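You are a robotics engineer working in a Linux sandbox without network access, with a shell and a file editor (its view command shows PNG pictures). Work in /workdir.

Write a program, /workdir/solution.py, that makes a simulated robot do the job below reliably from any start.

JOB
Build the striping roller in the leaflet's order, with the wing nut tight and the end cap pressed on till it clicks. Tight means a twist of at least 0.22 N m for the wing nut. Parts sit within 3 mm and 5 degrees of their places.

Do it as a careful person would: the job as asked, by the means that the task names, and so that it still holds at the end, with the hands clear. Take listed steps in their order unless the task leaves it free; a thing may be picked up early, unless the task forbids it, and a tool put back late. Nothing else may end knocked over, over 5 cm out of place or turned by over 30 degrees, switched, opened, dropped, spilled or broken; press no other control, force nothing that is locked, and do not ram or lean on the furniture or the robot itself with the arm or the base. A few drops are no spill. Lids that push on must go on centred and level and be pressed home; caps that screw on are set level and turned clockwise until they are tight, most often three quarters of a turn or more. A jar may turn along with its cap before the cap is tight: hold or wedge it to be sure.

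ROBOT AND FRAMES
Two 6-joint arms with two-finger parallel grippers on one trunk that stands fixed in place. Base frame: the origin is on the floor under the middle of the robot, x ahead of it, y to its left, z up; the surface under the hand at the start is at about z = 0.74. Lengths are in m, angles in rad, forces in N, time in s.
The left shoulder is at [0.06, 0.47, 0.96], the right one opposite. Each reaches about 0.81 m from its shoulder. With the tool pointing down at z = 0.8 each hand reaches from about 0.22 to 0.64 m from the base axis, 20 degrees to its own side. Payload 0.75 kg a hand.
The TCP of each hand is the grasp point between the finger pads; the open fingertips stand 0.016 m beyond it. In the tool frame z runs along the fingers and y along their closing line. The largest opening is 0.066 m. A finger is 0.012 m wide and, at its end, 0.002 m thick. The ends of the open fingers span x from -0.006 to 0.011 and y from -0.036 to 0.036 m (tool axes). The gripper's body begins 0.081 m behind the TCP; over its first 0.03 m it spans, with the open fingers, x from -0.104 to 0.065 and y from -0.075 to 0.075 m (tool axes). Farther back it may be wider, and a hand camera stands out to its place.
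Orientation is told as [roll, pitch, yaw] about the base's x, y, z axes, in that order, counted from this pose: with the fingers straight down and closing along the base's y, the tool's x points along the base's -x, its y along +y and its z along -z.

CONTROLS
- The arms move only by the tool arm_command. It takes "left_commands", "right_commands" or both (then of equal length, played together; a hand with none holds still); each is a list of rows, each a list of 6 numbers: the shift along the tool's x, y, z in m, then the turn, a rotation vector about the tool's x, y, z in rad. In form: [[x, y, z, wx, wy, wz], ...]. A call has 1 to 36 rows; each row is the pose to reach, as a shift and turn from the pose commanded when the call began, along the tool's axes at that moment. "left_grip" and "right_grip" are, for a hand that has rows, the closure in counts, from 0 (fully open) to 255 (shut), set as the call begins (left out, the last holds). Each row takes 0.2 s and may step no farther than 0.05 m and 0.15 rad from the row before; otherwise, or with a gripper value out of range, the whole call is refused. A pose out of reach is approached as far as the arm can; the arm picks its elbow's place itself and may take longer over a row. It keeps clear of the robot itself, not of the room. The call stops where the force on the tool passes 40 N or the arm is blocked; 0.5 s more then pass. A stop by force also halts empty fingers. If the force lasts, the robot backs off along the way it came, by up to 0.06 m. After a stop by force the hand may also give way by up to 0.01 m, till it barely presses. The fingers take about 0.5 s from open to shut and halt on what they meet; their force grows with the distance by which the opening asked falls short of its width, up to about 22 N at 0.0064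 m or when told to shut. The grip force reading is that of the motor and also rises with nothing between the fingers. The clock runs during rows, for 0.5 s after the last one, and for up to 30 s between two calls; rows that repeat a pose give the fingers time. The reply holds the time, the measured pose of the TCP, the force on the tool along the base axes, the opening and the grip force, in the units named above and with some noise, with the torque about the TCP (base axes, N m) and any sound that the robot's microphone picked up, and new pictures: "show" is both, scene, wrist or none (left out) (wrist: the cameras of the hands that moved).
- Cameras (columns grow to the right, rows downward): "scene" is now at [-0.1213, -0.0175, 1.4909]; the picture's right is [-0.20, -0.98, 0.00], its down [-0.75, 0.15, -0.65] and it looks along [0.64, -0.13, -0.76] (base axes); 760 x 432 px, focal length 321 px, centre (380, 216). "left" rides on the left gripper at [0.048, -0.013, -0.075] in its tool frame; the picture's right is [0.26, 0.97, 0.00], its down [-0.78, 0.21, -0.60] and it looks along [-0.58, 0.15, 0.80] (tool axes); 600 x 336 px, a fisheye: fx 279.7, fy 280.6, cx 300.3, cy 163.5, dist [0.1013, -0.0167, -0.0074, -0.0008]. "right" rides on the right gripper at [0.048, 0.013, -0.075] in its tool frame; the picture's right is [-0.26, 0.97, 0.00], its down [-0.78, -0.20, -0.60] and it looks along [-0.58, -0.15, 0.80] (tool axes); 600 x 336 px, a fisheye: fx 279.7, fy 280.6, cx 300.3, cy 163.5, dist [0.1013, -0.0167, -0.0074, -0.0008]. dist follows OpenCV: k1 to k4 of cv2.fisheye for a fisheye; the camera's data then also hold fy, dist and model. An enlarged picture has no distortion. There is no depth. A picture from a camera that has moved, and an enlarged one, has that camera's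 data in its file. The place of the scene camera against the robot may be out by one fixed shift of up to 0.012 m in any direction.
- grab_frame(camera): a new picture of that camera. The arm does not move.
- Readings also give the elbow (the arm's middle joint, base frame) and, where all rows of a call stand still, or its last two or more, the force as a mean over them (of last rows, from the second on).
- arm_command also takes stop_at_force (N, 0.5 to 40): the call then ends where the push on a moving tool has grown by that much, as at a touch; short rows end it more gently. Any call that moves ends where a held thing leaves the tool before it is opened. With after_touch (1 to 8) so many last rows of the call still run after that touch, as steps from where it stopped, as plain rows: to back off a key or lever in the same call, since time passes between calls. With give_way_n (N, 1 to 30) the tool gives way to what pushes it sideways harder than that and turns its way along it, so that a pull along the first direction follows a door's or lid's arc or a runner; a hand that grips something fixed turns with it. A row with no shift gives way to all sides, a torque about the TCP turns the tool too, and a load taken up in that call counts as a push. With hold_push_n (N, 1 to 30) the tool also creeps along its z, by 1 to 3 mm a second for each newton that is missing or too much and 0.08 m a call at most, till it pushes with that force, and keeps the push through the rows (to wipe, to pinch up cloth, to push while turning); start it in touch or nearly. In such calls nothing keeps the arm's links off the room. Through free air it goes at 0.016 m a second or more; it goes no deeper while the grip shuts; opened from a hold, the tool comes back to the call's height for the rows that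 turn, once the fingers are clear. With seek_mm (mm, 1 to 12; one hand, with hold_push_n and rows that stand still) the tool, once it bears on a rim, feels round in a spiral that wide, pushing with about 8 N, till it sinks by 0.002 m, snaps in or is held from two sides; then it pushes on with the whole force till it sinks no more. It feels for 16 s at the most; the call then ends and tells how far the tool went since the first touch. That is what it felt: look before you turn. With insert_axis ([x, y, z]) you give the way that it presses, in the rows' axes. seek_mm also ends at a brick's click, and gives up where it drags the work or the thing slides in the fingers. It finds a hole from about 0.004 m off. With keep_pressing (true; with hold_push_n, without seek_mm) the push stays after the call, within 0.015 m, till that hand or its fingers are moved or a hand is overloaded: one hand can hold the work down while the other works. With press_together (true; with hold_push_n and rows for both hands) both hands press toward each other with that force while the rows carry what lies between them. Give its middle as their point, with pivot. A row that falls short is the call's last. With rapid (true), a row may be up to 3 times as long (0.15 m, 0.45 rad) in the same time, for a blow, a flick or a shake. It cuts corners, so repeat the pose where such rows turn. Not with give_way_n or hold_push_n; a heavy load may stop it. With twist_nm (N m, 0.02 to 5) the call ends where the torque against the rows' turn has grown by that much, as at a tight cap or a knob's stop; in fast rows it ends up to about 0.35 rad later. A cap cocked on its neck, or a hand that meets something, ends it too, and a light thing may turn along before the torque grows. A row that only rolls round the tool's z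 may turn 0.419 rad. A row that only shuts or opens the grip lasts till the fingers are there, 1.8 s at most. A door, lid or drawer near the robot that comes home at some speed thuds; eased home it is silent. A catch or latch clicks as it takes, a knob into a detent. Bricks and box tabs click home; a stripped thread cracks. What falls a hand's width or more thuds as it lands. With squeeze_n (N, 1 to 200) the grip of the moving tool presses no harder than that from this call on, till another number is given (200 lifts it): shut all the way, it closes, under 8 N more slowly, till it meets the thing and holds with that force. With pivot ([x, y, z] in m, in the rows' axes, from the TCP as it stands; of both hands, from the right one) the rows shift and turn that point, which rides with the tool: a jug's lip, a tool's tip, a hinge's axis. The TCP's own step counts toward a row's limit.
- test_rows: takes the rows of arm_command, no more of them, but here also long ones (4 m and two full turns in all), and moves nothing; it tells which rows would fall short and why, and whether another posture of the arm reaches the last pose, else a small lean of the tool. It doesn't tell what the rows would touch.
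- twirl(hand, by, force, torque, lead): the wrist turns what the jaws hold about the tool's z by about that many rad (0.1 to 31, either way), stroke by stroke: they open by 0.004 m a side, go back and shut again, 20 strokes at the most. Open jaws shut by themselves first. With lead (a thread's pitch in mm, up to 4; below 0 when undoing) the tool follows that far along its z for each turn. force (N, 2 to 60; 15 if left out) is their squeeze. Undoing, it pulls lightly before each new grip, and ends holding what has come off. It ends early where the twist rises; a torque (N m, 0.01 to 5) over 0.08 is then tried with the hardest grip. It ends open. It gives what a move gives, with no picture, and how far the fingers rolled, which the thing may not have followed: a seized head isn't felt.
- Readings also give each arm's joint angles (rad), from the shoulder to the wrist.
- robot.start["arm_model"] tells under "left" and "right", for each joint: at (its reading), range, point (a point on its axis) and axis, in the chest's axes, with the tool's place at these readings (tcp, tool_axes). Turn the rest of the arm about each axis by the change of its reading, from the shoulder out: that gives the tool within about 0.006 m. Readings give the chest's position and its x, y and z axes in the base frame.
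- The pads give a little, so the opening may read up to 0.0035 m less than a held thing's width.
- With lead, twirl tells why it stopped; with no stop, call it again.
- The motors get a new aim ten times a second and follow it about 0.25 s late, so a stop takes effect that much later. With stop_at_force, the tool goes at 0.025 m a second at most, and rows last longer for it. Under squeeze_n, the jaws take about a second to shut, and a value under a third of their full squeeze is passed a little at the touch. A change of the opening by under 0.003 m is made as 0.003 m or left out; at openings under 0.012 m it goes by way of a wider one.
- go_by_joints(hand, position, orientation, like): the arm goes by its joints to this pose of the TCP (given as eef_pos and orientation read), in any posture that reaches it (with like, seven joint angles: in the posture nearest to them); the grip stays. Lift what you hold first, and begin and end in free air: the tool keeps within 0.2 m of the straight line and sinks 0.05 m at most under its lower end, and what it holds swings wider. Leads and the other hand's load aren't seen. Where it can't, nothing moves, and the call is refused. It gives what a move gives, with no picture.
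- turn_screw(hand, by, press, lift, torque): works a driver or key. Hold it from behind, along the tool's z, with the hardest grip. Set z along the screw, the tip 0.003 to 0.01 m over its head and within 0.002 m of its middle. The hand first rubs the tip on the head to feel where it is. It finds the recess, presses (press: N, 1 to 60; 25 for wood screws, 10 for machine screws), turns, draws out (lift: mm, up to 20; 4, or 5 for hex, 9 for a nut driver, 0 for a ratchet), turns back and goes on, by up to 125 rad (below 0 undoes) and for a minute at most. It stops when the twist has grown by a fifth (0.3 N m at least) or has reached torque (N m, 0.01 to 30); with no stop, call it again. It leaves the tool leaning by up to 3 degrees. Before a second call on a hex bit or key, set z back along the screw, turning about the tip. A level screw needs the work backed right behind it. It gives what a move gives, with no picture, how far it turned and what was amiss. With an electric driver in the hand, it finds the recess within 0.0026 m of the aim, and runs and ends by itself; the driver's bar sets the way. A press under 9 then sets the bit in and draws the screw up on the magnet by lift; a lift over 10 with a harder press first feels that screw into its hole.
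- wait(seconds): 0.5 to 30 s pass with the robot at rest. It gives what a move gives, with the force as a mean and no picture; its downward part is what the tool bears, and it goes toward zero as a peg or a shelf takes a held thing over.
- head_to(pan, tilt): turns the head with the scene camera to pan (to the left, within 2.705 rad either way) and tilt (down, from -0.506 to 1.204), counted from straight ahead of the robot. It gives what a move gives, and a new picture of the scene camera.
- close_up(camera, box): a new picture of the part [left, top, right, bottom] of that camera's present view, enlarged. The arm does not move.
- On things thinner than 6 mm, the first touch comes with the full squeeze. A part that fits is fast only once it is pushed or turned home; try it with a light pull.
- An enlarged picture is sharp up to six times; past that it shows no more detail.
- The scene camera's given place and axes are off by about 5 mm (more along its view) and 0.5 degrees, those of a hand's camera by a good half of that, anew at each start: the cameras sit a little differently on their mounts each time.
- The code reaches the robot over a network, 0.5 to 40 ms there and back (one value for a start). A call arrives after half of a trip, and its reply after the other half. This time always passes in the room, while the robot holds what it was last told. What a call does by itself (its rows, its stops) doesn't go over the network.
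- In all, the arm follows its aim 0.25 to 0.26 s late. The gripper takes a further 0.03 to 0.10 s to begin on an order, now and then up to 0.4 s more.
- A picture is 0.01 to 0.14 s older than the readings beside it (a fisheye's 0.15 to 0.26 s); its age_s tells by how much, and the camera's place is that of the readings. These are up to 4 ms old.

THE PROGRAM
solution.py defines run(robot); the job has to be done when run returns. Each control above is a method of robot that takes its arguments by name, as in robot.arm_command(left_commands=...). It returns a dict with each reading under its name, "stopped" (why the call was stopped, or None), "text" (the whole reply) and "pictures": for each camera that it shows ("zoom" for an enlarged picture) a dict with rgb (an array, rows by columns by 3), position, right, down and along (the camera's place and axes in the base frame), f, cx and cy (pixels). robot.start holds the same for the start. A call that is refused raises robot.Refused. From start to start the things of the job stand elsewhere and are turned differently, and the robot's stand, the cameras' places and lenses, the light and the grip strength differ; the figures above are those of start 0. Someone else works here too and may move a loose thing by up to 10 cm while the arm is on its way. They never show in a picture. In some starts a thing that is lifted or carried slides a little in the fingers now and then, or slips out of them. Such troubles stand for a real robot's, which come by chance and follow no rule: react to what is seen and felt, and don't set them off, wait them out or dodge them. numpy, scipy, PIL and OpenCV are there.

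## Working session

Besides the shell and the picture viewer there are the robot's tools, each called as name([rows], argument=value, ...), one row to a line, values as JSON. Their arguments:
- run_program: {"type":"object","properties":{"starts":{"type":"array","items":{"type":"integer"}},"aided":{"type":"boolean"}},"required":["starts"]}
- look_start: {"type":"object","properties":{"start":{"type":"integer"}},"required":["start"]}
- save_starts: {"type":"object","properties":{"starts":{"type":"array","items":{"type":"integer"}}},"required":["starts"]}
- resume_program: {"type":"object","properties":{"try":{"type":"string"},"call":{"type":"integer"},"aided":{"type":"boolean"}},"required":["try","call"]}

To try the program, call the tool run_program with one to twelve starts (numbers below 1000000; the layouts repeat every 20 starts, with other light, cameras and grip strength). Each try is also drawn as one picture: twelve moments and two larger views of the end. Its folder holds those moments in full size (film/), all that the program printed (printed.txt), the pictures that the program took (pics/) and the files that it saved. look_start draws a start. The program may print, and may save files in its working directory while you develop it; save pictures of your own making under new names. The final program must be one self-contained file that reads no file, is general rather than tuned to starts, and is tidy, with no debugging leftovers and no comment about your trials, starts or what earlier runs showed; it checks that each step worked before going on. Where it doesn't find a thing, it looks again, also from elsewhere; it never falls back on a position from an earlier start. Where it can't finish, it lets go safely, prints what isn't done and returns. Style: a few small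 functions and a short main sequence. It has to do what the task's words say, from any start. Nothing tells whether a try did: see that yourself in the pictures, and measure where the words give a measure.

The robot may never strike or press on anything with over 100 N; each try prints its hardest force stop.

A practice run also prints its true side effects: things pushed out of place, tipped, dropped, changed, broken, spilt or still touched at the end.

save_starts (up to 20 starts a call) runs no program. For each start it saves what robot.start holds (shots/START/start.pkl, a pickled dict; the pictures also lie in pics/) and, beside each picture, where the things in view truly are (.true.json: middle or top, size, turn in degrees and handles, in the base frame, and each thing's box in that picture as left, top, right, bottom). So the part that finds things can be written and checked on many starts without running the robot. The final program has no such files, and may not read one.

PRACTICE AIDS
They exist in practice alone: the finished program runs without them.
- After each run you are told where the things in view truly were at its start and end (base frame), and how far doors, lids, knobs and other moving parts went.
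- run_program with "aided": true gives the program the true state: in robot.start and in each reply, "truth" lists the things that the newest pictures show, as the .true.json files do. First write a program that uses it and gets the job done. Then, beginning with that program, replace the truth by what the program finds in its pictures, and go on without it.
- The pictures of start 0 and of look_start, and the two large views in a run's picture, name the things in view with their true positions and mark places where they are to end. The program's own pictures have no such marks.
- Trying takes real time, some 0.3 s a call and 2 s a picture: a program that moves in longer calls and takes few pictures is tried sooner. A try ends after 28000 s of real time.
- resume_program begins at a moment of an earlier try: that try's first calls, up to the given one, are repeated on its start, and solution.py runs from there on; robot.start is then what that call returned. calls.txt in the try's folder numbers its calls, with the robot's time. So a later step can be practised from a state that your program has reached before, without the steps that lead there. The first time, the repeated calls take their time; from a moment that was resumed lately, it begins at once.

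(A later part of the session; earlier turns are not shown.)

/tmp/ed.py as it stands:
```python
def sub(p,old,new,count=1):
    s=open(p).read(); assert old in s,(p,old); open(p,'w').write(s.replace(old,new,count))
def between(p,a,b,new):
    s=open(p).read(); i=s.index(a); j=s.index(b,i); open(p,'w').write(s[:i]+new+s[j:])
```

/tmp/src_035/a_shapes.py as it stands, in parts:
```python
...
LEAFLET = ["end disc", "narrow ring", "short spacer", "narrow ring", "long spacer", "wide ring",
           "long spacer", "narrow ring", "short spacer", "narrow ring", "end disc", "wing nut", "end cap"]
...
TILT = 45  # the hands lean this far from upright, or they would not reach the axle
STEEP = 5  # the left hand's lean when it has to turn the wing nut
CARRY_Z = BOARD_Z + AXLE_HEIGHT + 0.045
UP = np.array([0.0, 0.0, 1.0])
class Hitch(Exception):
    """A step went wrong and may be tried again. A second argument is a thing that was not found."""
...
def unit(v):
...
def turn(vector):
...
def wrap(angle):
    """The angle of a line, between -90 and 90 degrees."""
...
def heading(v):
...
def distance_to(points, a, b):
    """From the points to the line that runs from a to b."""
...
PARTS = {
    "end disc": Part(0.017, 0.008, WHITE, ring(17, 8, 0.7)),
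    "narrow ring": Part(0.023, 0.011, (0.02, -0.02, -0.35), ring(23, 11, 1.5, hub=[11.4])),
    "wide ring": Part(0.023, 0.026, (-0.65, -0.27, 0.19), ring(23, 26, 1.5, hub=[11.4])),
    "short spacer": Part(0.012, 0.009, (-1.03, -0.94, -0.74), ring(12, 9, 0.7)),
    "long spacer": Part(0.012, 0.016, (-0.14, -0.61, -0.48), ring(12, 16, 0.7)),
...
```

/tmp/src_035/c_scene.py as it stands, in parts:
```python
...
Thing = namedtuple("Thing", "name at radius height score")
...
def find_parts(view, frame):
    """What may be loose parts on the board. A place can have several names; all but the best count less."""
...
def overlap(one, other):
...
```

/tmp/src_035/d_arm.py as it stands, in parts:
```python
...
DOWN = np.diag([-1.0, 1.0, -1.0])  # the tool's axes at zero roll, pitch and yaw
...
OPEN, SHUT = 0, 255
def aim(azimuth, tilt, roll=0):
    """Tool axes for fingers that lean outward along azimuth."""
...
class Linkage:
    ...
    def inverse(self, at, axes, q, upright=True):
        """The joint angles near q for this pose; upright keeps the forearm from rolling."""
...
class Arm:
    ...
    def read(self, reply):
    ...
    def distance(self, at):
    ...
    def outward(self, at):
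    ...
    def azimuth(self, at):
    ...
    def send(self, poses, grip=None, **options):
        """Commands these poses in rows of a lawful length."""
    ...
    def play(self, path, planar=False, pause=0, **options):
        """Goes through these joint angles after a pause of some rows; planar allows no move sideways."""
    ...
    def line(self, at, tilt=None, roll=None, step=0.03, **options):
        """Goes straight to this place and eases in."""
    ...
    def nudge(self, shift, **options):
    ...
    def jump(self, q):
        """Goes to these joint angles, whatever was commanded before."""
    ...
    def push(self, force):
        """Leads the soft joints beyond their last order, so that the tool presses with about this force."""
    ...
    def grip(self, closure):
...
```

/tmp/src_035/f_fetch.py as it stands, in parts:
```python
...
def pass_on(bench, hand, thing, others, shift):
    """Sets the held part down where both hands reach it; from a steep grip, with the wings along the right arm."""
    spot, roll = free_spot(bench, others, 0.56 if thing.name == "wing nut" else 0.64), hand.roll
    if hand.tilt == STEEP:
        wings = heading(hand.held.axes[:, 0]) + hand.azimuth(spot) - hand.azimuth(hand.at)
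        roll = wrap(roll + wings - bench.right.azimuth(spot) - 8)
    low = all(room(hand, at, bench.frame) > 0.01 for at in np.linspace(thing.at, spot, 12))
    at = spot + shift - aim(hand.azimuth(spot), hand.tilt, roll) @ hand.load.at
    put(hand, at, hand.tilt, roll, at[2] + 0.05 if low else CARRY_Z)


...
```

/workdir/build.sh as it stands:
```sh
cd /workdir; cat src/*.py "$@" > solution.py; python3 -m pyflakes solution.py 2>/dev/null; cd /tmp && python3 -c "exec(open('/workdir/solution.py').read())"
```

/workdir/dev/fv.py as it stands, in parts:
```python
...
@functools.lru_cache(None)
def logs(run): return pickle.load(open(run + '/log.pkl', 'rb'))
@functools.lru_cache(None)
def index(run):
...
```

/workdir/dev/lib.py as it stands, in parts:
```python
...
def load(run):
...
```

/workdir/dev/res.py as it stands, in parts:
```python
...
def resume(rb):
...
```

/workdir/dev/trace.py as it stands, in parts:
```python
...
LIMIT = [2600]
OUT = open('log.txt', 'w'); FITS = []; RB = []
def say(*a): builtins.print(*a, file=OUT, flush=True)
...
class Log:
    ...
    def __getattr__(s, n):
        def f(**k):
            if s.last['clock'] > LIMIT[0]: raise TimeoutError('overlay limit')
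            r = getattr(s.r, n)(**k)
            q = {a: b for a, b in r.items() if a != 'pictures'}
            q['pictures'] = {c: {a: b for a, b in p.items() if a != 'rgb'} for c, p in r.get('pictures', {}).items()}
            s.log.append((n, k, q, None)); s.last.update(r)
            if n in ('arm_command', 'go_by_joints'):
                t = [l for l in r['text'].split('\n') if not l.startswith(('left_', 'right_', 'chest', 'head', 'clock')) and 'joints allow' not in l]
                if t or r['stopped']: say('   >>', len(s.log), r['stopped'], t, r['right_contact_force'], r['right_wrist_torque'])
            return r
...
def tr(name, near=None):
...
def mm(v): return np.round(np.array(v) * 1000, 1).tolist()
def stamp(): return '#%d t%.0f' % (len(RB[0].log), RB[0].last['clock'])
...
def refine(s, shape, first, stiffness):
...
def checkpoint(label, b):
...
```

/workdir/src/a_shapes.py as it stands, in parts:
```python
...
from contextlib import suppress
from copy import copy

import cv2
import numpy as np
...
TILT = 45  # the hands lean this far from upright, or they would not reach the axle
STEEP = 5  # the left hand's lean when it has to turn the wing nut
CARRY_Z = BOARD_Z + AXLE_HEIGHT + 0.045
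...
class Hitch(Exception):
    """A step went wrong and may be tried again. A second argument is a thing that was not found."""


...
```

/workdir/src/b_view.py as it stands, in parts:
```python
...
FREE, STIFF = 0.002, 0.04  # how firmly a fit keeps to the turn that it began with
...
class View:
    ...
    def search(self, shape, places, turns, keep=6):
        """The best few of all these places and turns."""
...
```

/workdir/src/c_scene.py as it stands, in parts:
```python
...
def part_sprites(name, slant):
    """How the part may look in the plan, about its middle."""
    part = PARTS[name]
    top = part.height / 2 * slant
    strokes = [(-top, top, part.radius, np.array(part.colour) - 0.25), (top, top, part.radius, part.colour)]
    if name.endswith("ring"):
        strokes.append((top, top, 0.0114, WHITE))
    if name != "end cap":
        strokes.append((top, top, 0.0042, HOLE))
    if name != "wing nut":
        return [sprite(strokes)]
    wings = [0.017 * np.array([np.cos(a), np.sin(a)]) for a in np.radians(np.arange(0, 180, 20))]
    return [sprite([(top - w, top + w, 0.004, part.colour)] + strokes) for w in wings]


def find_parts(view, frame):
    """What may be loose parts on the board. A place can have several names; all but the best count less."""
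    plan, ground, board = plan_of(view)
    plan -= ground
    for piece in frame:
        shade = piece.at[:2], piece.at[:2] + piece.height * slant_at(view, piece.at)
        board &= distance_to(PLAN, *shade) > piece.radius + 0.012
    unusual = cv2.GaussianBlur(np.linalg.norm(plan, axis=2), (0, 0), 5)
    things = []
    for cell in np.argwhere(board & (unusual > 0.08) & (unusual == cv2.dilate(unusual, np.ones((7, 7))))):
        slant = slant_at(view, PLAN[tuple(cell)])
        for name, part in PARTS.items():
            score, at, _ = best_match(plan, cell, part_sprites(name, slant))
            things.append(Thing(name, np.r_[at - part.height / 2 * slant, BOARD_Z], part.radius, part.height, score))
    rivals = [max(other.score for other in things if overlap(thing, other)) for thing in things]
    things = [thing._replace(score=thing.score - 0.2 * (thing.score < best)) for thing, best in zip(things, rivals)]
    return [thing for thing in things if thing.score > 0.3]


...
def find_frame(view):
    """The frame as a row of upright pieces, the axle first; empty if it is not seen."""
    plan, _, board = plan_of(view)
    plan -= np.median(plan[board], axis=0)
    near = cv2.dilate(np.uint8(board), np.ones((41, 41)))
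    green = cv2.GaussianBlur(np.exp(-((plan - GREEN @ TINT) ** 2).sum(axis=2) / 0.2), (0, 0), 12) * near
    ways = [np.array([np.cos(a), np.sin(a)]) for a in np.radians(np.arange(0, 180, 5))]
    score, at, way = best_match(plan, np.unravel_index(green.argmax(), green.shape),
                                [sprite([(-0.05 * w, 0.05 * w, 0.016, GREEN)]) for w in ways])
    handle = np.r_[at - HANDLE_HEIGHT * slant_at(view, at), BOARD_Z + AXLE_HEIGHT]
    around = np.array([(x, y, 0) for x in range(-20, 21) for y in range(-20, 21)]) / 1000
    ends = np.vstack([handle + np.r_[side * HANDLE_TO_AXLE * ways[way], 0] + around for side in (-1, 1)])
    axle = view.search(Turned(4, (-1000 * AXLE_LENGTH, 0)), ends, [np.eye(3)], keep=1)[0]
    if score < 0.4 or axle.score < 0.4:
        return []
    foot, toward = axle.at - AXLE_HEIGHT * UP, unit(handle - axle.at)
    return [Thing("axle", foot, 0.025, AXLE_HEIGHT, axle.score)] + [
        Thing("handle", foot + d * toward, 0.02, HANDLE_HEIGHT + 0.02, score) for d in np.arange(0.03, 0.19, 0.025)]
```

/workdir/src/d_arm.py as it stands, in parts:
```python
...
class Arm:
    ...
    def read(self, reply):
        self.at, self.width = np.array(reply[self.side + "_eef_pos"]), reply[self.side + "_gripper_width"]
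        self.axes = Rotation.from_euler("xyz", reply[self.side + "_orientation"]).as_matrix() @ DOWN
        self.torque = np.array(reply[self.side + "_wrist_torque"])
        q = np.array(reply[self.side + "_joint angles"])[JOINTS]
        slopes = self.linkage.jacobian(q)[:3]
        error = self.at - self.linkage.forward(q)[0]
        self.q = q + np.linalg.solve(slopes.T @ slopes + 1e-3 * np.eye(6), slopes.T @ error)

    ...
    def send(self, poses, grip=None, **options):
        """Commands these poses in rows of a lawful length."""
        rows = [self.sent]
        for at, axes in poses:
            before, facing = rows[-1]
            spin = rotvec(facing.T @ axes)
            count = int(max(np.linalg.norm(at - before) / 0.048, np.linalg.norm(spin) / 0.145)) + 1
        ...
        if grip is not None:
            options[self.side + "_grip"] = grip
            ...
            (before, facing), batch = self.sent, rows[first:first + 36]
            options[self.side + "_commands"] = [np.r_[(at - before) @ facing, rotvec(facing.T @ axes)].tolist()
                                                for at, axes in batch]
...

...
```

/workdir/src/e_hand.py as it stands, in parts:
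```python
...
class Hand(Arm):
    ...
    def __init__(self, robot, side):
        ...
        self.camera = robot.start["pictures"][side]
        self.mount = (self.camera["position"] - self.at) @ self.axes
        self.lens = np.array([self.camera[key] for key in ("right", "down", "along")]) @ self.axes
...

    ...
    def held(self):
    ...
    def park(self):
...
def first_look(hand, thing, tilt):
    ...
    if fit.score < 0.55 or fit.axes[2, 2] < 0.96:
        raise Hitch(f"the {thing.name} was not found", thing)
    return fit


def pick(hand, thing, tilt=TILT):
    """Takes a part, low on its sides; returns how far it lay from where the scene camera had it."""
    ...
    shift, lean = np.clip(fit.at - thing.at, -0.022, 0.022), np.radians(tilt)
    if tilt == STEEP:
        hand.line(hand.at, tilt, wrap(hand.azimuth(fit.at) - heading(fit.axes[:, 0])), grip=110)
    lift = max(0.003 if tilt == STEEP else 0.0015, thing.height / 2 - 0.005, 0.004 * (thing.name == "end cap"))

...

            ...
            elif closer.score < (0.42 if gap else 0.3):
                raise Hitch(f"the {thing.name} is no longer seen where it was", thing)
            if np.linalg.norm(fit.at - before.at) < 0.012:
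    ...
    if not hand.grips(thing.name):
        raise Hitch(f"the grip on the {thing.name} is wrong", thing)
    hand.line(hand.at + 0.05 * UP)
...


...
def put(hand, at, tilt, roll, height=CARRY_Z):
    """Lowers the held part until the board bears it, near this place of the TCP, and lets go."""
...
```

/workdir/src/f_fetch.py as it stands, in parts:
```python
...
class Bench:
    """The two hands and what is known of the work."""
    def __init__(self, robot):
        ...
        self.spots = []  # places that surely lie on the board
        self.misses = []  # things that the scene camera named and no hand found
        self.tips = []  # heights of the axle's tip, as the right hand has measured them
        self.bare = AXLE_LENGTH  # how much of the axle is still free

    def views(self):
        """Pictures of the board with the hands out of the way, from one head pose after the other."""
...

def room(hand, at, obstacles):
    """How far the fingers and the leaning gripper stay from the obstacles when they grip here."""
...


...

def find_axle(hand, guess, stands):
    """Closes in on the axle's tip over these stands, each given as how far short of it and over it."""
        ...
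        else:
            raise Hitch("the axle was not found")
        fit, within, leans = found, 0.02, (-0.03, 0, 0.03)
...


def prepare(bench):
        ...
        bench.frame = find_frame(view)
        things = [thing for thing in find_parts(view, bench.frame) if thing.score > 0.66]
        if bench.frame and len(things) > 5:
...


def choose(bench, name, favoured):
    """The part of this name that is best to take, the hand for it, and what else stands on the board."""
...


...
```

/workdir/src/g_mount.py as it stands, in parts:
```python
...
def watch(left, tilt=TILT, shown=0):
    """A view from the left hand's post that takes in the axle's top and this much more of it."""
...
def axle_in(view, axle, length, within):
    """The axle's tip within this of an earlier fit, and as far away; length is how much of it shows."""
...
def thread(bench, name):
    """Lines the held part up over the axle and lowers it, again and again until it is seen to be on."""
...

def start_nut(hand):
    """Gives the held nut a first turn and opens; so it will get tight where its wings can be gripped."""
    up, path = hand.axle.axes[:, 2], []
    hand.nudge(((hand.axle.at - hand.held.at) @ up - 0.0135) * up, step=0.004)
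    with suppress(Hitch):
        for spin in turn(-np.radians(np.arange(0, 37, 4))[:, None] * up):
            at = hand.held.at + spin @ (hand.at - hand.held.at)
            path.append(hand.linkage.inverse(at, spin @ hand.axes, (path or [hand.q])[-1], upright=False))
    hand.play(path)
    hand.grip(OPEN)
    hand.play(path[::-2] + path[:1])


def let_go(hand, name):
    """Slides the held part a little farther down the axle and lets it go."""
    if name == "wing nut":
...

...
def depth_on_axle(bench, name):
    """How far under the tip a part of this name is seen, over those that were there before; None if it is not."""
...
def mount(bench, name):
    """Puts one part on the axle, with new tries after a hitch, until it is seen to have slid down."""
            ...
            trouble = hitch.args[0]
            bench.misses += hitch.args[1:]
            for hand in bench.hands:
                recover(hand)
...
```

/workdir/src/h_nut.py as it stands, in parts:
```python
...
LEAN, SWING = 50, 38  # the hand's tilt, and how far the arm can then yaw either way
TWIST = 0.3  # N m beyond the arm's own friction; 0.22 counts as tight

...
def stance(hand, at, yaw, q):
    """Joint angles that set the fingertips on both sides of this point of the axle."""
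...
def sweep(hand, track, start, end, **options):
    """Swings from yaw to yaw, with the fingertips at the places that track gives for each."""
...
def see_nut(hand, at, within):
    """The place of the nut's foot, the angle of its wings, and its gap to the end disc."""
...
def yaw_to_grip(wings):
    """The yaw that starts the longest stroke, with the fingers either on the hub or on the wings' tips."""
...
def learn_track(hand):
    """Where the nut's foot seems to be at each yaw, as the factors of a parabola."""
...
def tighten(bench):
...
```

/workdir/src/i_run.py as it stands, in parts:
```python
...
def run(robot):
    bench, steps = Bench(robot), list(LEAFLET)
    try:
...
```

View /tmp/plan.png

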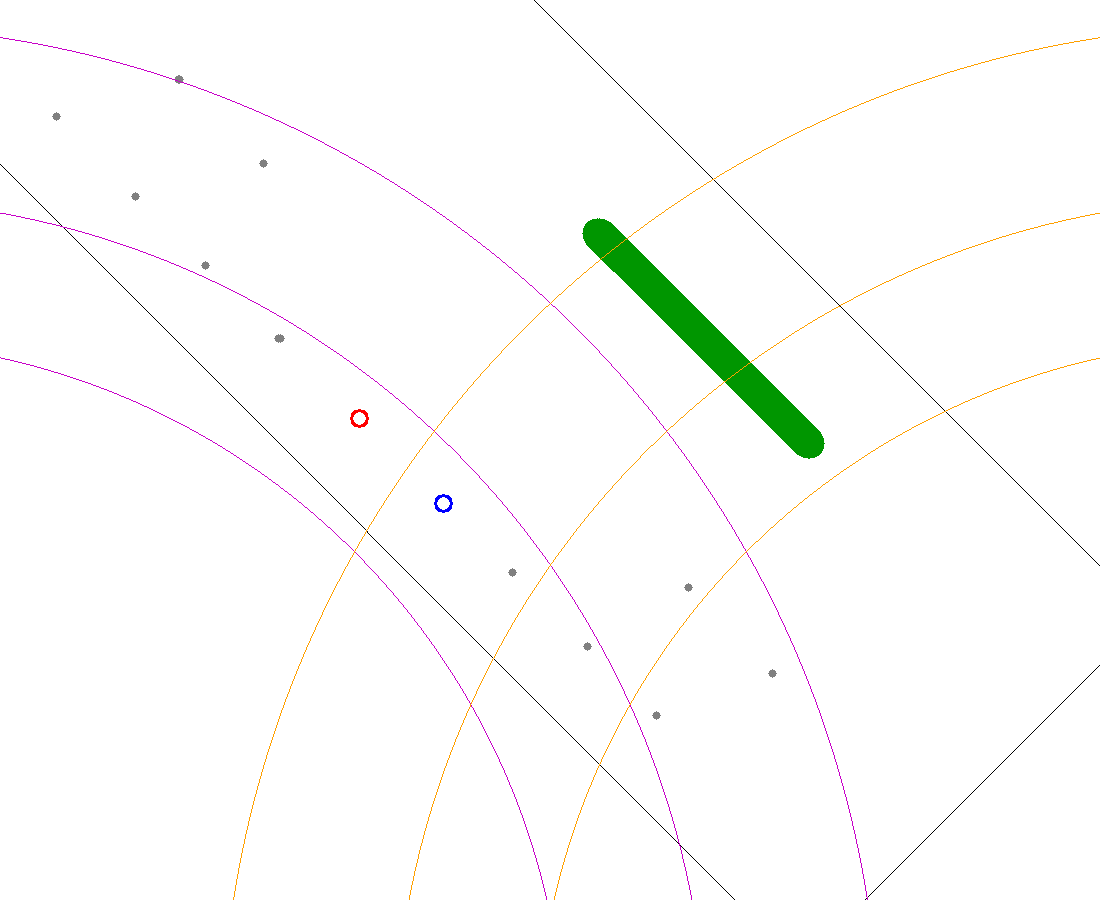

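```bash
cd /workdir; cp -r src /tmp/src_038; PYTHONPATH=/tmp python3 - <<'E'
from ed import *
a,b,c,d,e,f,g,h,i=[f'src/{n}.py' for n in 'a_shapes b_view c_scene d_arm e_hand f_fetch g_mount h_nut i_run'.split()]
sub(a,'''"""A step went wrong and may be tried again. A second argument is a thing that was not found."""''','''"""A step went wrong and may be tried again."""''')
sub(a,"STEEP = 5  # the left hand's lean when it has to turn the wing nut","STEEP = 5  # their lean to turn the wing nut on the board, or to take what lies close to the trunk\nREACH = {TILT: 0.73, STEEP: 0.575}  # from the shoulder")
sub(a,"from copy import copy\n","from copy import copy\nfrom itertools import product\n")
# scene
sub(c,'''    strokes = [(-top, top, part.radius, np.array(part.colour) - 0.25), (top, top, part.radius, part.colour)]
''','''    colour, shine = np.array(part.colour), 0.25 * (name == "wing nut")
    strokes = [(-top, top, part.radius, colour - 0.25), (top, top, part.radius, colour + shine)]
''')
sub(c,"0.004, part.colour)] + strokes)","0.004, colour)] + strokes)")
sub(c,"def find_parts(view, frame):","def find_parts(view, frame, names):")
sub(c,'''        for name, part in PARTS.items():
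            score, at, _''','''        for name in sorted(set(names)):
            part = PARTS[name]
            score, at, _''')
sub(c,"if thing.score > 0.3]","if thing.score > 0.2]")
sub(c,'Thing("handle", foot + d * toward, 0.02,','Thing("handle", foot + d * toward, 0.03,')
# hand
sub(e,'was not found", thing)','was not found")')
sub(e,'where it was", thing)','where it was")')
sub(e,'is wrong", thing)','is wrong")')
sub(e,'''    if tilt == STEEP:
        hand.line(hand.at, tilt, wrap''','''    if tilt == STEEP and thing.name == "wing nut":
        hand.line(hand.at, tilt, wrap''')
sub(e,"def pick(hand, thing, tilt=TILT):","def pick(hand, thing, tilt):")
# fetch
sub(f,'''        self.misses = []  # things that the scene camera named and no hand found
''','''        self.todo = list(LEAFLET)
        self.misses = []  # the things, hands and tilts with which taking a part has failed
''')
between(f,"def room(","def find_axle(",'''def room(hand, at, obstacles, tilt=TILT):
    """How far the fingers and the gripper stay from the obstacles when they grip here."""
    at, out = at[:2], hand.outward(at)[:2]
    jaw, gaps = 0.036 * np.array([-out[1], out[0]]), []
    for thing in obstacles:
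        gaps.append(distance_to(thing.at[:2], at - jaw, at + jaw) - thing.radius - 0.008)
        if tilt == STEEP and thing.height > 0.08:
            gaps.append(np.linalg.norm(thing.at[:2] - at) - thing.radius - 0.1)
        elif tilt == TILT and thing.height > 0.02:
            body = at - max(0, 0.115 - thing.height) * out, at - (0.09 + thing.height) * out
            gaps.append(distance_to(thing.at[:2], *body) - thing.radius - min(0.078, 0.03 + 0.6 * thing.height))
    return min(gaps)


def free_spot(bench, obstacles, steep=None):
    """A clear place on the board at which both hands can grip; the hand given as steep can do so upright, too."""
    def merit(at):
        clear = min(np.linalg.norm(at - thing.at) - thing.radius - 0.025 for thing in obstacles)
        beyond = max(hand.distance(at) - (0.56 if hand is steep else 0.645) for hand in bench.hands)
        gaps = [room(hand, at, obstacles) for hand in bench.hands] + [room(steep, at, obstacles, STEEP) if steep else 1]
        return min(0.03, clear, *gaps) - 2 * max(0, beyond) - 0.02 * abs(bench.right.distance(at) - 0.58)

    return max(bench.spots, key=merit)


''')
sub(f,"find_parts(view, bench.frame) if","find_parts(view, bench.frame, LEAFLET) if")
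s=open(f).read(); s=s[:s.index("def choose(")]+'''def choose(bench, name, ready):
    """The part of this name that is best to take, the hand and tilt for it, and what else stands on the board."""
    options = []
    for view in bench.views():
        things = find_parts(view, bench.frame, bench.todo)
        for thing in (thing for thing in things if thing.name == name):
            others = [other for other in things if other.score > 0.5 and not overlap(thing, other)] + bench.frame
            misses = [way for miss, way in bench.misses if overlap(thing, miss)]
            doubt = 8 * max(0, 0.72 - thing.score) + 2 * len(misses)
            for hand, tilt in product(bench.hands, REACH):
                reach, tight = hand.distance(thing.at), room(hand, thing.at, others, tilt) < 0
                detour = (hand is bench.left) + 1.5 * (tilt == STEEP) if ready else 1.5 * (tilt == TILT)
                effort = detour + reach / 2 + 1.5 * (reach > 0.69) + 1.5 * tight + 2 * misses.count((hand, tilt))
                if reach < REACH[tilt]:
                    options.append((doubt + effort, doubt, thing, hand, tilt, others))
        if any(option[1] < 1 for option in options):
            break
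    if not options:
        raise Hitch(f"no {name} was seen within reach")
    return min(options, key=lambda option: option[0])[2:]


def pass_on(bench, hand, thing, others, shift):
    """Sets the held part down where both hands reach it; from a steep grip, with any wings along the right arm."""
    nut, roll = thing.name == "wing nut", hand.roll
    spot = free_spot(bench, others, hand if nut or hand.tilt == STEEP else None)
    if nut and hand.tilt == STEEP:
        wings = heading(hand.held.axes[:, 0]) + hand.azimuth(spot) - hand.azimuth(hand.at)
        roll = wrap(roll + wings - bench.right.azimuth(spot) + 8)
    low = all(room(hand, at, bench.frame, hand.tilt) > 0.01 for at in np.linspace(thing.at, spot, 12))
    at = spot + shift - aim(hand.azimuth(spot), hand.tilt, roll) @ hand.load.at
    put(hand, at, hand.tilt, roll, at[2] + 0.05 if low else CARRY_Z)


def fetch(bench, name):
    """Gets a part of this name into the right hand; the wing nut is first laid so that its hub can be gripped."""
    ready = name != "wing nut"
    for _ in range(4):
        thing, hand, tilt, others = choose(bench, name, ready)
        bench.misses.append((thing, (hand, tilt)))
        shift = pick(hand, thing, tilt)
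        bench.misses.clear()
        if ready and hand is bench.right and tilt == TILT:
            return
        pass_on(bench, hand, thing, others, shift)
        ready = ready or tilt == STEEP
    raise Hitch(f"the {name} did not get into the right hand's reach")


'''
open(f,'w').write(s)
sub(g,"            bench.misses += hitch.args[1:]\n","")
E
grep -n "hand.tilt" src/*.py | head -30
```

```text
src/e_hand.py:138:    hand.source, hand.clicked = (hand.at, hand.tilt, hand.roll), False
src/e_hand.py:173:    hand.jump_to(np.r_[at[:2], np.clip(at[2], BOARD_Z + 0.1, CARRY_Z + 0.02)], hand.tilt)
src/f_fetch.py:123:    spot = free_spot(bench, others, hand if nut or hand.tilt == STEEP else None)
src/f_fetch.py:124:    if nut and hand.tilt == STEEP:
src/f_fetch.py:127:    low = all(room(hand, at, bench.frame, hand.tilt) > 0.01 for at in np.linspace(thing.at, spot, 12))
src/f_fetch.py:128:    at = spot + shift - aim(hand.azimuth(spot), hand.tilt, roll) @ hand.load.at
src/f_fetch.py:129:    put(hand, at, hand.tilt, roll, at[2] + 0.05 if low else CARRY_Z)
src/g_mount.py:64:    hand.travel(hand.axle.at + 0.05 * UP, hand.tilt, hand.roll)
src/g_mount.py:162:        hand.travel(hand.axle.at + 0.05 * UP, hand.tilt, hand.roll)
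```

```bash
cd /workdir; PYTHONPATH=/tmp python3 - <<'E'
from ed import *
f='src/f_fetch.py'
between(f,"        if tilt == STEEP and thing.height > 0.08:","    return min(gaps)",'''        if tilt != STEEP and thing.height > 0.02:
            body = at - max(0, 0.115 - thing.height) * out, at - (0.09 + thing.height) * out
            gaps.append(distance_to(thing.at[:2], *body) - thing.radius - min(0.078, 0.03 + 0.6 * thing.height))
        elif thing.height > 0.08:
            gaps.append(np.linalg.norm(thing.at[:2] - at) - thing.radius - 0.1)
''')
E
python3 /tmp/d1.py; grep -h depth_on_axle runs/03[58]_*/log.txt | python3 -c "
import sys,re,collections
D=collections.defaultdict(list)
for l in sys.stdin:
    m=re.search(r'depth_on_axle f\d+ (\[.*?\]) (\S+) (\S+)',l)
    if m: D[float(m[3])].append((m[2],eval(m[1])))
for b in sorted(D,reverse=True):
    v=[float(d)-b for d,s in D[b] if d!='None']; sc=[max(s[0],s[-1]) for d,s in D[b] if d!='None']
    print(b,len(v),'min %.1f max %.1f'%(min(v),max(v)) if v else '',sorted(sc)[:4],[s for d,s in D[b] if d=='None'])
"
```

```text
(600, 600, 3) 779.0 0.2349853801547188
0.52 161.9999999999999 3.151272541223425e-14 -> 0.33 [   0.053   -3.553 -167.217]
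0.41 157.99999999999994 1.000000000000028 -> 0.31 [   0.519    2.431 -156.449]
0.36 154.99999999999997 -0.9999999999999831 -> 0.32 [  -0.322    2.441 -152.548]
0.34 158.99999999999986 -2.99999999999998 -> 0.23 [  -2.206   -2.78  -161.928]
0.33 161.9999999999999 4.0000000000000195 -> 0.18 [   4.05    -4.84  -167.464]
0.31 158.00000000000003 5.000000000000021 -> 0.22 [   4.867    0.355 -156.552]

0.79 166.99999999999994 1.6491557320721945e-14 -> 0.66 [  -0.034   11.835 -153.769]
0.57 169.99999999999991 1.9999999999999585 -> 0.44 [   0.543    7.848 -158.239]
0.55 169.99999999999983 -2.0000000000000338 -> 0.35 [  -1.092    4.001 -162.816]
0.53 163.99999999999997 1.9999999999999942 -> 0.47 [   0.735    4.287 -161.676]
0.53 163.99999999999986 -2.0000000000000013 -> 0.45 [  -1.131    1.393 -164.739]
0.5 160.9999999999999 -2.3495413744247978e-14 -> 0.25 [  -0.049   -5.658 -167.242]

free 0.6570330145246374 [   0.033   12.064 -153.549]
(600, 600, 3) 774.9 0.2358358229216402
0.75 154.9999999999999 -1.0000000000000584 -> 0.68 [  -0.891   10.781 -143.107]
0.57 156.9999999999999 1.9999999999999971 -> 0.31 [   0.715    5.106 -150.052]
0.53 151.99999999999974 1.0000000000000215 -> 0.51 [   0.044    3.57  -150.696]
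0.53 158.99999999999983 -1.0000000000000606 -> 0.37 [  -0.622   12.049 -144.468]
0.51 151.99999999999986 -3.000000000000031 -> 0.47 [  -1.868    2.157 -151.894]
0.49 156.99999999999983 -3.999999999999981 -> 0.32 [  -3.004    4.135 -151.43 ]

0.75 154.9999999999999 -1.0000000000000584 -> 0.68 [  -0.891   10.781 -143.107]
0.57 168.9999999999999 1.972085889149436e-15 -> 0.37 [   0.384    0.589 -168.95 ]
0.56 157.99999999999977 1.0000000000000535 -> 0.34 [   0.753   11.234 -144.817]
0.52 151.99999999999974 1.0000000000000215 -> 0.51 [   0.044    3.57  -150.696]
0.52 157.99999999999986 -3.0000000000000004 -> 0.31 [  -2.121   -0.792 -158.469]
0.51 165.99999999999974 -1.9999999999999798 -> 0.3 [  -1.839   -1.607 -167.826]

free 0.6898587243760639 [  -0.88    11.371 -142.593]
163.0 12 min -2.5 max 0.1 [0.62, 0.63, 0.63, 0.64] []
155.0 12 min -10.6 max 0.4 [0.62, 0.63, 0.63, 0.64] [[0.32, 0.8, 0.33]]
144.0 12 min -8.7 max 3.3 [0.52, 0.52, 0.54, 0.54] []
135.0 12 min -10.9 max 0.4 [0.65, 0.66, 0.66, 0.67] []
124.0 13 min -97.4 max 2.4 [0.6, 0.6, 0.62, 0.62] []
108.0 15 min -82.1 max 1.5 [0.65, 0.66, 0.67, 0.67] []
82.0 11 min -55.6 max 2.0 [0.58, 0.62, 0.62, 0.63] []
66.0 10 min -8.7 max 1.2 [0.65, 0.66, 0.66, 0.67] []
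55.0 10 min -9.8 max 2.6 [0.53, 0.56, 0.58, 0.59] []
46.0 8 min 0.3 max 1.8 [0.72, 0.75, 0.76, 0.78] []
35.0 8 min -0.8 max 1.9 [0.53, 0.71, 0.73, 0.73] []
27.0 7 min -12.1 max -5.5 [0.52, 0.53, 0.57, 0.64] []
16.6 7 min -8.7 max -5.3 [0.52, 0.73, 0.73, 0.75] []
```

```bash
cd /workdir; PYTHONPATH=/tmp python3 - <<'E'
from ed import *
g='src/g_mount.py'
between(g,"def depth_on_axle(","def mount(",'''def depth_on_axle(bench, name):
    """How far under the tip a part of this name is seen, over those that were there before; None if it is not."""
    part, left, found = PARTS[name], bench.left, [(0.47, None)]
    spins = np.radians(range(0, 180, 10) if name == "wing nut" else [0])
    for tilt, shown in (TILT, min(bench.bare, 0.055)), (20, bench.bare), (30, bench.bare):
        view = watch(left, tilt, shown)
        axle = left.axle if tilt == TILT else axle_in(view, left.axle, max(bench.bare - part.height, 0.01), 0.018)
        up = axle.axes[:, 2]
        side = unit(np.cross(up, axle.at - view.eye))
        places = np.array([axle.at - depth * up + aside * side for aside in np.arange(-0.005, 0.0051, 0.001)
                           for depth in np.arange(0, 0.012 if name == "end cap" else 1.15 * shown + 0.004, 0.001)])
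        for fit in view.search(part.shape, places, axle.axes @ turn(spins[:, None] * UP)):
            score, at, _ = view.refine(part.shape, fit, STIFF)
            if (axle.at - at) @ up < bench.bare + 0.011:
                found.append((score, (axle.at - at) @ up))
        if max(found, key=lambda pair: pair[0])[0] > 0.5:
            break
    return max(found, key=lambda pair: pair[0])[1]


''')
E
grep -h depth_on_axle runs/03[58]_*/log.txt | python3 -c "
import sys,re
v=[]
for l in sys.stdin:
    m=re.search(r'depth_on_axle f\d+ (\[.*?\]) (\S+) (\S+)',l)
    if m and m[2]!='None' and float(m[2])>60 and len(eval(m[1]))==3: v.append((eval(m[1])[0],float(m[3])))
print(sorted(v)[-12:])
"
```

```text
[(0.41, 82.0), (0.41, 144.0), (0.41, 144.0), (0.42, 82.0), (0.42, 144.0), (0.42, 144.0), (0.42, 144.0), (0.42, 144.0), (0.44, 124.0), (0.44, 124.0), (0.45, 144.0), (0.46, 144.0)]
```

```bash
cd /workdir; PYTHONPATH=/tmp python3 - <<'E'
from ed import *
g='src/g_mount.py'; f='src/f_fetch.py'; i='src/i_run.py'
sub(g,"part, left, found = PARTS[name], bench.left, [(0.47, None)]","part, left, best, found = PARTS[name], bench.left, 0.47, None")
between(g,"            if (axle.at - at) @ up < bench.bare + 0.011:","def mount(",'''            if score > best and (axle.at - at) @ up < bench.bare + 0.011:
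                best, found = score, (axle.at - at) @ up
        if best > 0.6:
            break
    return found


''')
between(g,"def start_nut(","def let_go(",'''def start_nut(hand):
    """Swings the held nut round before it meets the thread; so it gets tight where the fingers can push its wings."""
    up, path = hand.axle.axes[:, 2], []
    swing = wrap(WINGS_AT_START + hand.azimuth(hand.held.at) - heading(hand.held.axes[:, 0]))
    hand.nudge(((hand.axle.at - hand.held.at) @ up - 0.0135) * up, step=0.004)
    with suppress(Hitch):
        for spin in turn(np.radians(np.linspace(0, np.clip(swing, -36, 36), 10))[:, None] * up):
            at = hand.held.at + spin @ (hand.at - hand.held.at)
            path.append(hand.linkage.inverse(at, spin @ hand.axes, (path or [hand.q])[-1], upright=False))
    hand.play(path)
    hand.grip(OPEN)
    hand.play(path[::-2] + path[:1])


''')
sub(f,"bench.right.azimuth(spot) + 8)","bench.right.azimuth(spot) - 8)")
sub('src/h_nut.py',"TWIST = 0.3","WINGS_AT_START = 42  # and again when the nut meets the disc\nTWIST = 0.3")
s=open(i).read()
s=s.replace("bench, steps = Bench(robot), list(LEAFLET)","bench = Bench(robot)\n    steps = bench.todo")
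open(i,'w').write(s)
E
cat > dev/resume.py <<'E'
"""python3 dev/resume.py RUN CALL > overlay : restores the bench for resume_program"""
import sys, pickle, base64, zlib, numpy as np
from scipy.spatial.transform import Rotation as R
run, call = 'runs/' + sys.argv[1], int(sys.argv[2])
st, log = pickle.load(open(run + '/log.pkl', 'rb')); P = pickle.load(open(run + '/points.pkl', 'rb'))
base = st.get('base', 0); at = max(k for k in P if k + base <= call)
hands, bench = pickle.loads(P[at][1]); DOWN = np.diag([-1., 1, -1])
for n, k, r, _ in log[at:call - base]:
    for side, h in hands.items():
        if n == 'arm_command' and side + '_commands' in k:
            row = np.array(k[side + '_commands'][-1]); p, a = h['sent']; h['sent'] = p + a @ row[:3], a @ R.from_rotvec(row[3:]).as_matrix()
            if r['stopped']: h['sent'] = np.array(r[side + '_eef_pos']), R.from_euler('xyz', r[side + '_orientation']).as_matrix() @ DOWN
        if n == 'go_by_joints' and k['hand'] == side: h['sent'] = np.array(k['position']), R.from_euler('xyz', k['orientation']).as_matrix() @ DOWN
bench['misses'] = []; st = dict(st, base=call); st.pop('truth', None)
def py(x):
    if isinstance(x, np.ndarray): return ('A', x.tolist())
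    if isinstance(x, np.generic): return x.item()
    if isinstance(x, dict): return {k: py(v) for k, v in x.items()}
    if isinstance(x, (list, tuple)): return type(x)(py(v) for v in x)
    return x
print('import base64, zlib\nSAVED = pickle.loads(zlib.decompress(base64.b64decode(%r)))' % base64.b64encode(zlib.compress(pickle.dumps(py((st, hands, bench, P[at][0]))))))
print('''
def revive(x):
    if isinstance(x, tuple) and x and isinstance(x[0], str) and x[0] in ('A', 'Fit', 'Thing'):
        return np.array(x[1]) if x[0] == 'A' else {'Fit': Fit, 'Thing': Thing}[x[0]](*map(revive, x[1:]))
    if isinstance(x, dict): return {k: revive(v) for k, v in x.items()}
    if isinstance(x, (list, tuple)): return type(x)(revive(v) for v in x)
    return x
def main(rb):
    st, hands, saved, label = revive(SAVED); now = rb.start
    st['pictures'] = {c: dict(p, rgb=np.zeros(p['rgb'], np.uint8)) for c, p in st['cameras'].items()}
    rb.start = st; rb.last = dict(st, **{k: v for k, v in now.items()}); b = Bench(rb); b.__dict__.update(saved)
    r = rb.r.wait(seconds=0.5); rb.last.update(r); st['base'] += 1
    for h in b.hands: h.__dict__.update(hands[h.side]); h.read(r)
    if 'todo' not in saved: b.todo = LEAFLET[LEAFLET.index('wing nut' if label == 'tighten' else label):]
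    LIMIT[0] = r['clock'] + 1500; say('RESUMED', label, r['clock']); go_on(b)
''')
E
cat > /tmp/exp1.py <<'E'
def nut_truth(hand, at):
    hand.view(at + 0.004 * UP, 0.03); t = tr('wing nut'); return t[2] if t else None
def stepwise(hand, track, yaw, end, tag, step=5):
    up = hand.axle.axes[:, 2]
    _sweep(hand, track, yaw, yaw - 0.1, grip=SHUT, pause=4)
    ys = np.arange(yaw, end - 0.1, -step)
    for a, b in zip(np.r_[yaw, ys], ys):
        _sweep(hand, track, a, b - 0.1); L = RB[0].last; tq, F, w = L['right_wrist_torque'], L['right_contact_force'], hand.width
        y = nut_truth(hand, track(b))
        say('   STEP', tag, stamp(), 'cmd %.0f' % b, 'meas %.1f' % (heading(hand.axes[:, 2]) - hand.azimuth(track(b))), 'nut', y, 'w %.1f' % (1000 * w), tq, F, 'z %.1f' % (1000 * (hand.tip - track(b))[2]))
    hand.call('wait', seconds=2); say('   WAITED', RB[0].last['right_wrist_torque'], nut_truth(hand, track(end)))
    return ys[-1]
def _sweep(hand, track, start, end, **options):
    path = [hand.q]
    for yaw in np.linspace(start, end, int(abs(end - start) / 8) + 2)[1:]:
        path.append(stance(hand, track(yaw), yaw, path[-1]))
    hand.play(path[1:], **options)
def turn_nut(hand):
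    up, curve, lift = hand.axle.axes[:, 2], learn_track(hand), 0.006
    def foot(yaw): return np.array([yaw ** 2, yaw, 1]) @ curve
    def track(yaw): return foot(yaw) + lift * up
    yaw, goal, leeway, prev, tot, based, after = SWING, SWING, 0.003, None, 0, False, 0
    for _ in range(75):
        sweep(hand, track, yaw, goal, grip=OPEN, pause=4 * (hand.width < 0.06))
        at, wings, gap = see_nut(hand, foot(goal), 0.004)
        y = tr('wing nut')[2]; tot += 0 if prev is None else (prev - y + 90) % 360 - 90; prev = y; say('PAST', tot - 2160)
        curve[2] += (at - foot(goal)) * [0.3, 0.3, 1]
        low = 0.004 - (hand.tip - at) @ up
        yaw, goal, lift = goal, yaw_to_grip(wings), np.clip(lift + 0.5 * low, 0.002, 0.01)
        if not -8 < yaw - goal < 6 or abs(low) > leeway:
            leeway += 0.0007
            continue
        leeway = 0.003; push = -5 < wings - yaw < 45
        try:
            if tot > 2160 - 45 and (push or after):
                end = stepwise(hand, track, yaw, -SWING, 'seat%d' % after, 4 if not after else 8); after += 1
            elif push and not based and tot > 1500:
                end = stepwise(hand, track, yaw, -SWING, 'free', 8); based = True
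            else:
                sweep(hand, track, yaw, -SWING, grip=SHUT, pause=4); end = -SWING
            yaw, goal = end, yaw_to_grip(wrap(wings - SWING - yaw))
        except Stop as stop:
            say('STOP', stop.args); hand.grip(OPEN)
            hand.send([(hand.sent[0] + 0.045 * UP, hand.sent[1])])
            hand.jump(stance(hand, foot(0) + 0.035 * up, 0, hand.q)); yaw = 0; after += after > 0
        if after >= 2: return
def go_on(b):
    mount(b, 'wing nut'); b.todo.pop(0); tighten(b); checkpoint('end cap', b)
    h = b.right; fetch(b, 'end cap'); thread(b, 'end cap'); up = h.axle.axes[:, 2]; z0 = h.at[2]
    say('CAP threaded', h.clicked, h.at, h.goal, RB[0].last['right_contact_force'])
    for F in np.arange(2.5, 41, 2.5):
        h.push(-F * up); h.view(h.axle.at, 0.03); say('   CAP', F, h.clicked, 'sunk %.1f' % (1000 * (z0 - h.at[2])), h.width, tr('end cap'), tr('roller frame'))
        if z0 - h.at[2] > 0.009: break
    h.push(0 * up); h.grip(OPEN); h.load = None; h.line(h.at - 0.04 * h.outward(h.at) + 0.06 * UP)
    for hand in b.hands: hand.park()
E
grep POINT runs/038_start25/log.txt | tail -4; sed -n 1,3p runs/038_start25/calls.txt; wc -l runs/038_start25/calls.txt; python3 -c "
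import pickle; print(len(pickle.load(open('/workdir/runs/038_start25/log.pkl','rb'))[1]))"
```

```text
POINT end disc #721 t876
POINT wing nut #823 t994
POINT tighten #901 t1108
POINT end cap #1130 t1586
1 2.2 s go_by_joints
2 4.5 s go_by_joints
3 5.8 s head_to
1191 runs/038_start25/calls.txt
1191
```

```bash
cd /workdir; ls dev /tmp/exp1.py; python3 dev/resume.py 038_start25 823 > /tmp/res.py && sh build.sh dev/trace.py /tmp/res.py /tmp/exp1.py; wc solution.py; sed -n 820,825p runs/038_start25/calls.txt; python3 - <<'E'
g={}; exec(open('/workdir/solution.py').read().replace("open('log.txt', 'w')","open('/tmp/log.txt','w')"),g)
st,hands,saved,label=g['revive'](g['SAVED']); print(label, saved.keys(), hands['right'].keys(), hands['right']['axle'], st.keys())
import numpy as np
st['pictures'] = {c: dict(p, rgb=np.zeros(p['rgb'], np.uint8)) for c, p in st['cameras'].items()}
class R: start=st
b=g['Bench'](R); print(b.right.mount)
E
```

```text
/tmp/exp1.py

dev:
arm2.py
arm3.py
b.sh
base.py
e1.py
e10.py
e11.py
e12.py
e13.py
e14.py
e15.py
e2.py
e3.py
e4.py
e5.py
e6.py
e7.py
e8.py
e9.py
fits.py
fv.py
hand.py
jq.py
kin.py
lib.py
mkres.py
mont.py
nut.py
plot.py
res.py
resume.py
strokes.py
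t1.py
t2.py
trace.py
vis.py
 1481  9846 84921 solution.py
820 990.9 s arm_command
821 992.9 s arm_command
822 994.0 s arm_command
823 994.0 s close_up
824 995.6 s arm_command
825 999.0 s arm_command
wing nut dict_keys(['head', 'frame', 'spots', 'misses', 'tips', 'bare']) dict_keys(['side', 'shoulder', 'at', 'width', 'axes', 'torque', 'q', 'goal', 'sent', 'order', 'lag', 'tilt', 'roll', 'clicked', 'mount', 'lens', 'corner', 'home', 'axle', 'load', 'post', 'source']) Fit(score=0.8081968799611028, at=array([ 0.6047, -0.0409,  0.9274]), axes=array([[ 0.9999, -0.    ,  0.011 ],
       [-0.0001,  0.9999,  0.0157],
       [-0.011 , -0.0157,  0.9998]])) dict_keys(['stopped', 'text', 'clock', 'left_eef_pos', 'left_orientation', 'left_contact_force', 'left_wrist_torque', 'left_gripper_width', 'left_gripper_force', 'left_joint angles', 'left_elbow', 'right_eef_pos', 'right_orientation', 'right_contact_force', 'right_wrist_torque', 'right_gripper_width', 'right_gripper_force', 'right_joint angles', 'right_elbow', 'chest position', 'chest axes', 'head pan, tilt', 'arm_model', 'cameras', 'base'])
[ 0.048   0.0127 -0.074 ]
```

resume_program(try="038_start25", call=823, aided=true)

```text
start 25: the program ran to its end; ended at 1003 s after 5 calls; force stops 0; side effects: none; picture: runs/039_start25/film.png
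truly, at the start (base frame, m): end disc middle [0.541, 0.181, 0.756], turned -135.0 degrees; narrow foam ring middle [0.658, 0.191, 0.757], turned -135.0 degrees; short spacer middle [0.59, 0.23, 0.756], turned -135.0 degrees; narrow foam ring middle [0.714, 0.248, 0.757], turned -135.0 degrees; long spacer middle [0.336, -0.025, 0.76], turned -135.0 degrees; wide foam ring middle [0.318, -0.148, 0.765], turned -135.0 degrees; long spacer middle [0.29, -0.071, 0.76], turned -135.0 degrees; narrow foam ring middle [0.375, -0.092, 0.757], turned -135.0 degrees; short spacer middle [0.636, 0.276, 0.756], turned -135.0 degrees; narrow foam ring middle [0.689, 0.329, 0.757], turned -135.0 degrees; end disc middle [0.385, 0.025, 0.756], turned -135.0 degrees; wing nut middle [0.488, 0.127, 0.76], turned -135.0 degrees; end cap middle [0.431, 0.071, 0.76], turned -135.0 degrees; roller frame middle [0.541, -0.102, 0.84], turned -135.0 degrees; roller parts board middle [0.544, 0.021, 0.789], turned -135.0 degrees
truly, at the end (base frame, m): end disc middle [0.604, -0.039, 0.895], turned -162.0 degrees; narrow foam ring middle [0.604, -0.04, 0.866], turned -167.0 degrees; short spacer middle [0.604, -0.04, 0.787], turned 174.0 degrees; narrow foam ring middle [0.604, -0.039, 0.886], turned 175.0 degrees; long spacer middle [0.604, -0.04, 0.852], turned -150.0 degrees; wide foam ring middle [0.604, -0.039, 0.831], turned -149.0 degrees; long spacer middle [0.604, -0.039, 0.81], turned -152.0 degrees; narrow foam ring middle [0.604, -0.039, 0.777], turned -132.0 degrees; short spacer middle [0.605, -0.039, 0.876], turned 175.0 degrees; narrow foam ring middle [0.604, -0.039, 0.797], turned 163.0 degrees; end disc middle [0.605, -0.039, 0.768], turned -170.0 degrees; wing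 nut middle [0.488, 0.127, 0.76], turned -135.0 degrees; end cap middle [0.431, 0.071, 0.76], turned -135.0 degrees; striped cloth middle [0.644, -0.595, 0.766], its own corners [[0.602, -0.541, 0.741], [0.556, -0.676, 0.741], [0.563, -0.645, 0.797], [0.777, -0.5, 0.741]], 18% lying open; roller frame middle [0.541, -0.103, 0.84], turned -135.0 degrees
                                                                                                                        ~~~~^^^^^^^^^^^^
  File "solution.py", line 1370, in <lambda>
    traced('choose', lambda r, b, n, f: (n, r[1].side, r[0].at[:2], round(r[0].score, 2), 'room', mm(room(r[1], r[0].at, r[2])), len(r[2]) - len(b.frame)))
                                                                                                     ~~~~^^^^^^^^^^^^^^^^^^^^^
  File "solution.py", line 884, in room
    for thing in obstacles:
                 ^^^^^^^^^
TypeError: 'int' object is not iterable
```

```bash
cd /workdir; PYTHONPATH=/tmp python3 - <<'E'
from ed import *
s=open('dev/trace.py').read()
old="mm(room(r[1], r[0].at, r[2])), len(r[2]) - len(b.frame)))"
if old in s: sub('dev/trace.py',old,"mm(room(r[1], r[0].at, r[3], r[2])), 'tilt', r[2], len(r[3]) - len(b.frame)))")
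E
grep -n "traced('choose'" dev/trace.py; sh build.sh dev/trace.py /tmp/res.py /tmp/exp1.py; cat runs/039_start25/log.txt | head; cat runs/039_start25/calls.txt | tail -7; wc -l runs/039_start25/calls.txt; ls runs/039_start25/pics | head
```

```text
54:traced('choose', lambda r, b, n, f: (n, r[1].side, r[0].at[:2], round(r[0].score, 2), 'room', mm(room(r[1], r[0].at, r[3], r[2])), 'tilt', r[2], len(r[3]) - len(b.frame)))
RESUMED wing nut 995.0
POINT wing nut #0 t995
Traceback (most recent call last):
  File "solution.py", line 1403, in run
    try: globals().get('main', _run)(rb)
         ~~~~~~~~~~~~~~~~~~~~~~~~~~~^^^^
  File "solution.py", line 1425, in main
    LIMIT[0] = r['clock'] + 1500; say('RESUMED', label, r['clock']); go_on(b)
                                                                     ~~~~~^^^
  File "solution.py", line 1474, in go_on
822 994.0 s arm_command
823 994.0 s close_up
824 995.0 s wait
825 996.6 s arm_command
826 999.9 s arm_command
827 1003.0 s arm_command
828 1003.0 s close_up
828 runs/039_start25/calls.txt
882_zoom.json
882_zoom.png
887_zoom.json
887_zoom.png
```

resume_program(try="038_start25", call=823, aided=true)

```text
start 25: the program ran to its end; ended at 1593 s after 407 calls; force stops 0; side effects: none; picture: runs/040_start25/film.png
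truly, at the start (base frame, m): end disc middle [0.541, 0.181, 0.756], turned -135.0 degrees; narrow foam ring middle [0.658, 0.191, 0.757], turned -135.0 degrees; short spacer middle [0.59, 0.23, 0.756], turned -135.0 degrees; narrow foam ring middle [0.714, 0.248, 0.757], turned -135.0 degrees; long spacer middle [0.336, -0.025, 0.76], turned -135.0 degrees; wide foam ring middle [0.318, -0.148, 0.765], turned -135.0 degrees; long spacer middle [0.29, -0.071, 0.76], turned -135.0 degrees; narrow foam ring middle [0.375, -0.092, 0.757], turned -135.0 degrees; short spacer middle [0.636, 0.276, 0.756], turned -135.0 degrees; narrow foam ring middle [0.689, 0.329, 0.757], turned -135.0 degrees; end disc middle [0.385, 0.025, 0.756], turned -135.0 degrees; wing nut middle [0.488, 0.127, 0.76], turned -135.0 degrees; end cap middle [0.431, 0.071, 0.76], turned -135.0 degrees; roller frame middle [0.541, -0.102, 0.84], turned -135.0 degrees; roller parts board middle [0.544, 0.021, 0.789], turned -135.0 degrees
truly, at the end (base frame, m): end disc middle [0.604, -0.039, 0.896], turned -165.0 degrees; narrow foam ring middle [0.604, -0.039, 0.866], turned -169.0 degrees; narrow foam ring middle [0.604, -0.039, 0.886], turned 165.0 degrees; long spacer middle [0.604, -0.04, 0.853], turned -153.0 degrees; wide foam ring middle [0.605, -0.039, 0.832], turned -150.0 degrees; long spacer middle [0.605, -0.039, 0.811], turned -154.0 degrees; narrow foam ring middle [0.605, -0.039, 0.777], turned -133.0 degrees; short spacer middle [0.604, -0.039, 0.876], turned 172.0 degrees; narrow foam ring middle [0.605, -0.039, 0.797], turned 161.0 degrees; end disc middle [0.605, -0.039, 0.768], turned -171.0 degrees; wing nut middle [0.604, -0.039, 0.908], turned 34.0 degrees; end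 cap middle [0.604, -0.039, 0.926], turned -155.0 degrees; striped cloth middle [0.644, -0.595, 0.766], its own corners [[0.602, -0.541, 0.741], [0.556, -0.676, 0.741], [0.563, -0.645, 0.797], [0.777, -0.5, 0.741]], 18% lying open; roller frame middle [0.541, -0.103, 0.84], turned -135.0 degrees
```

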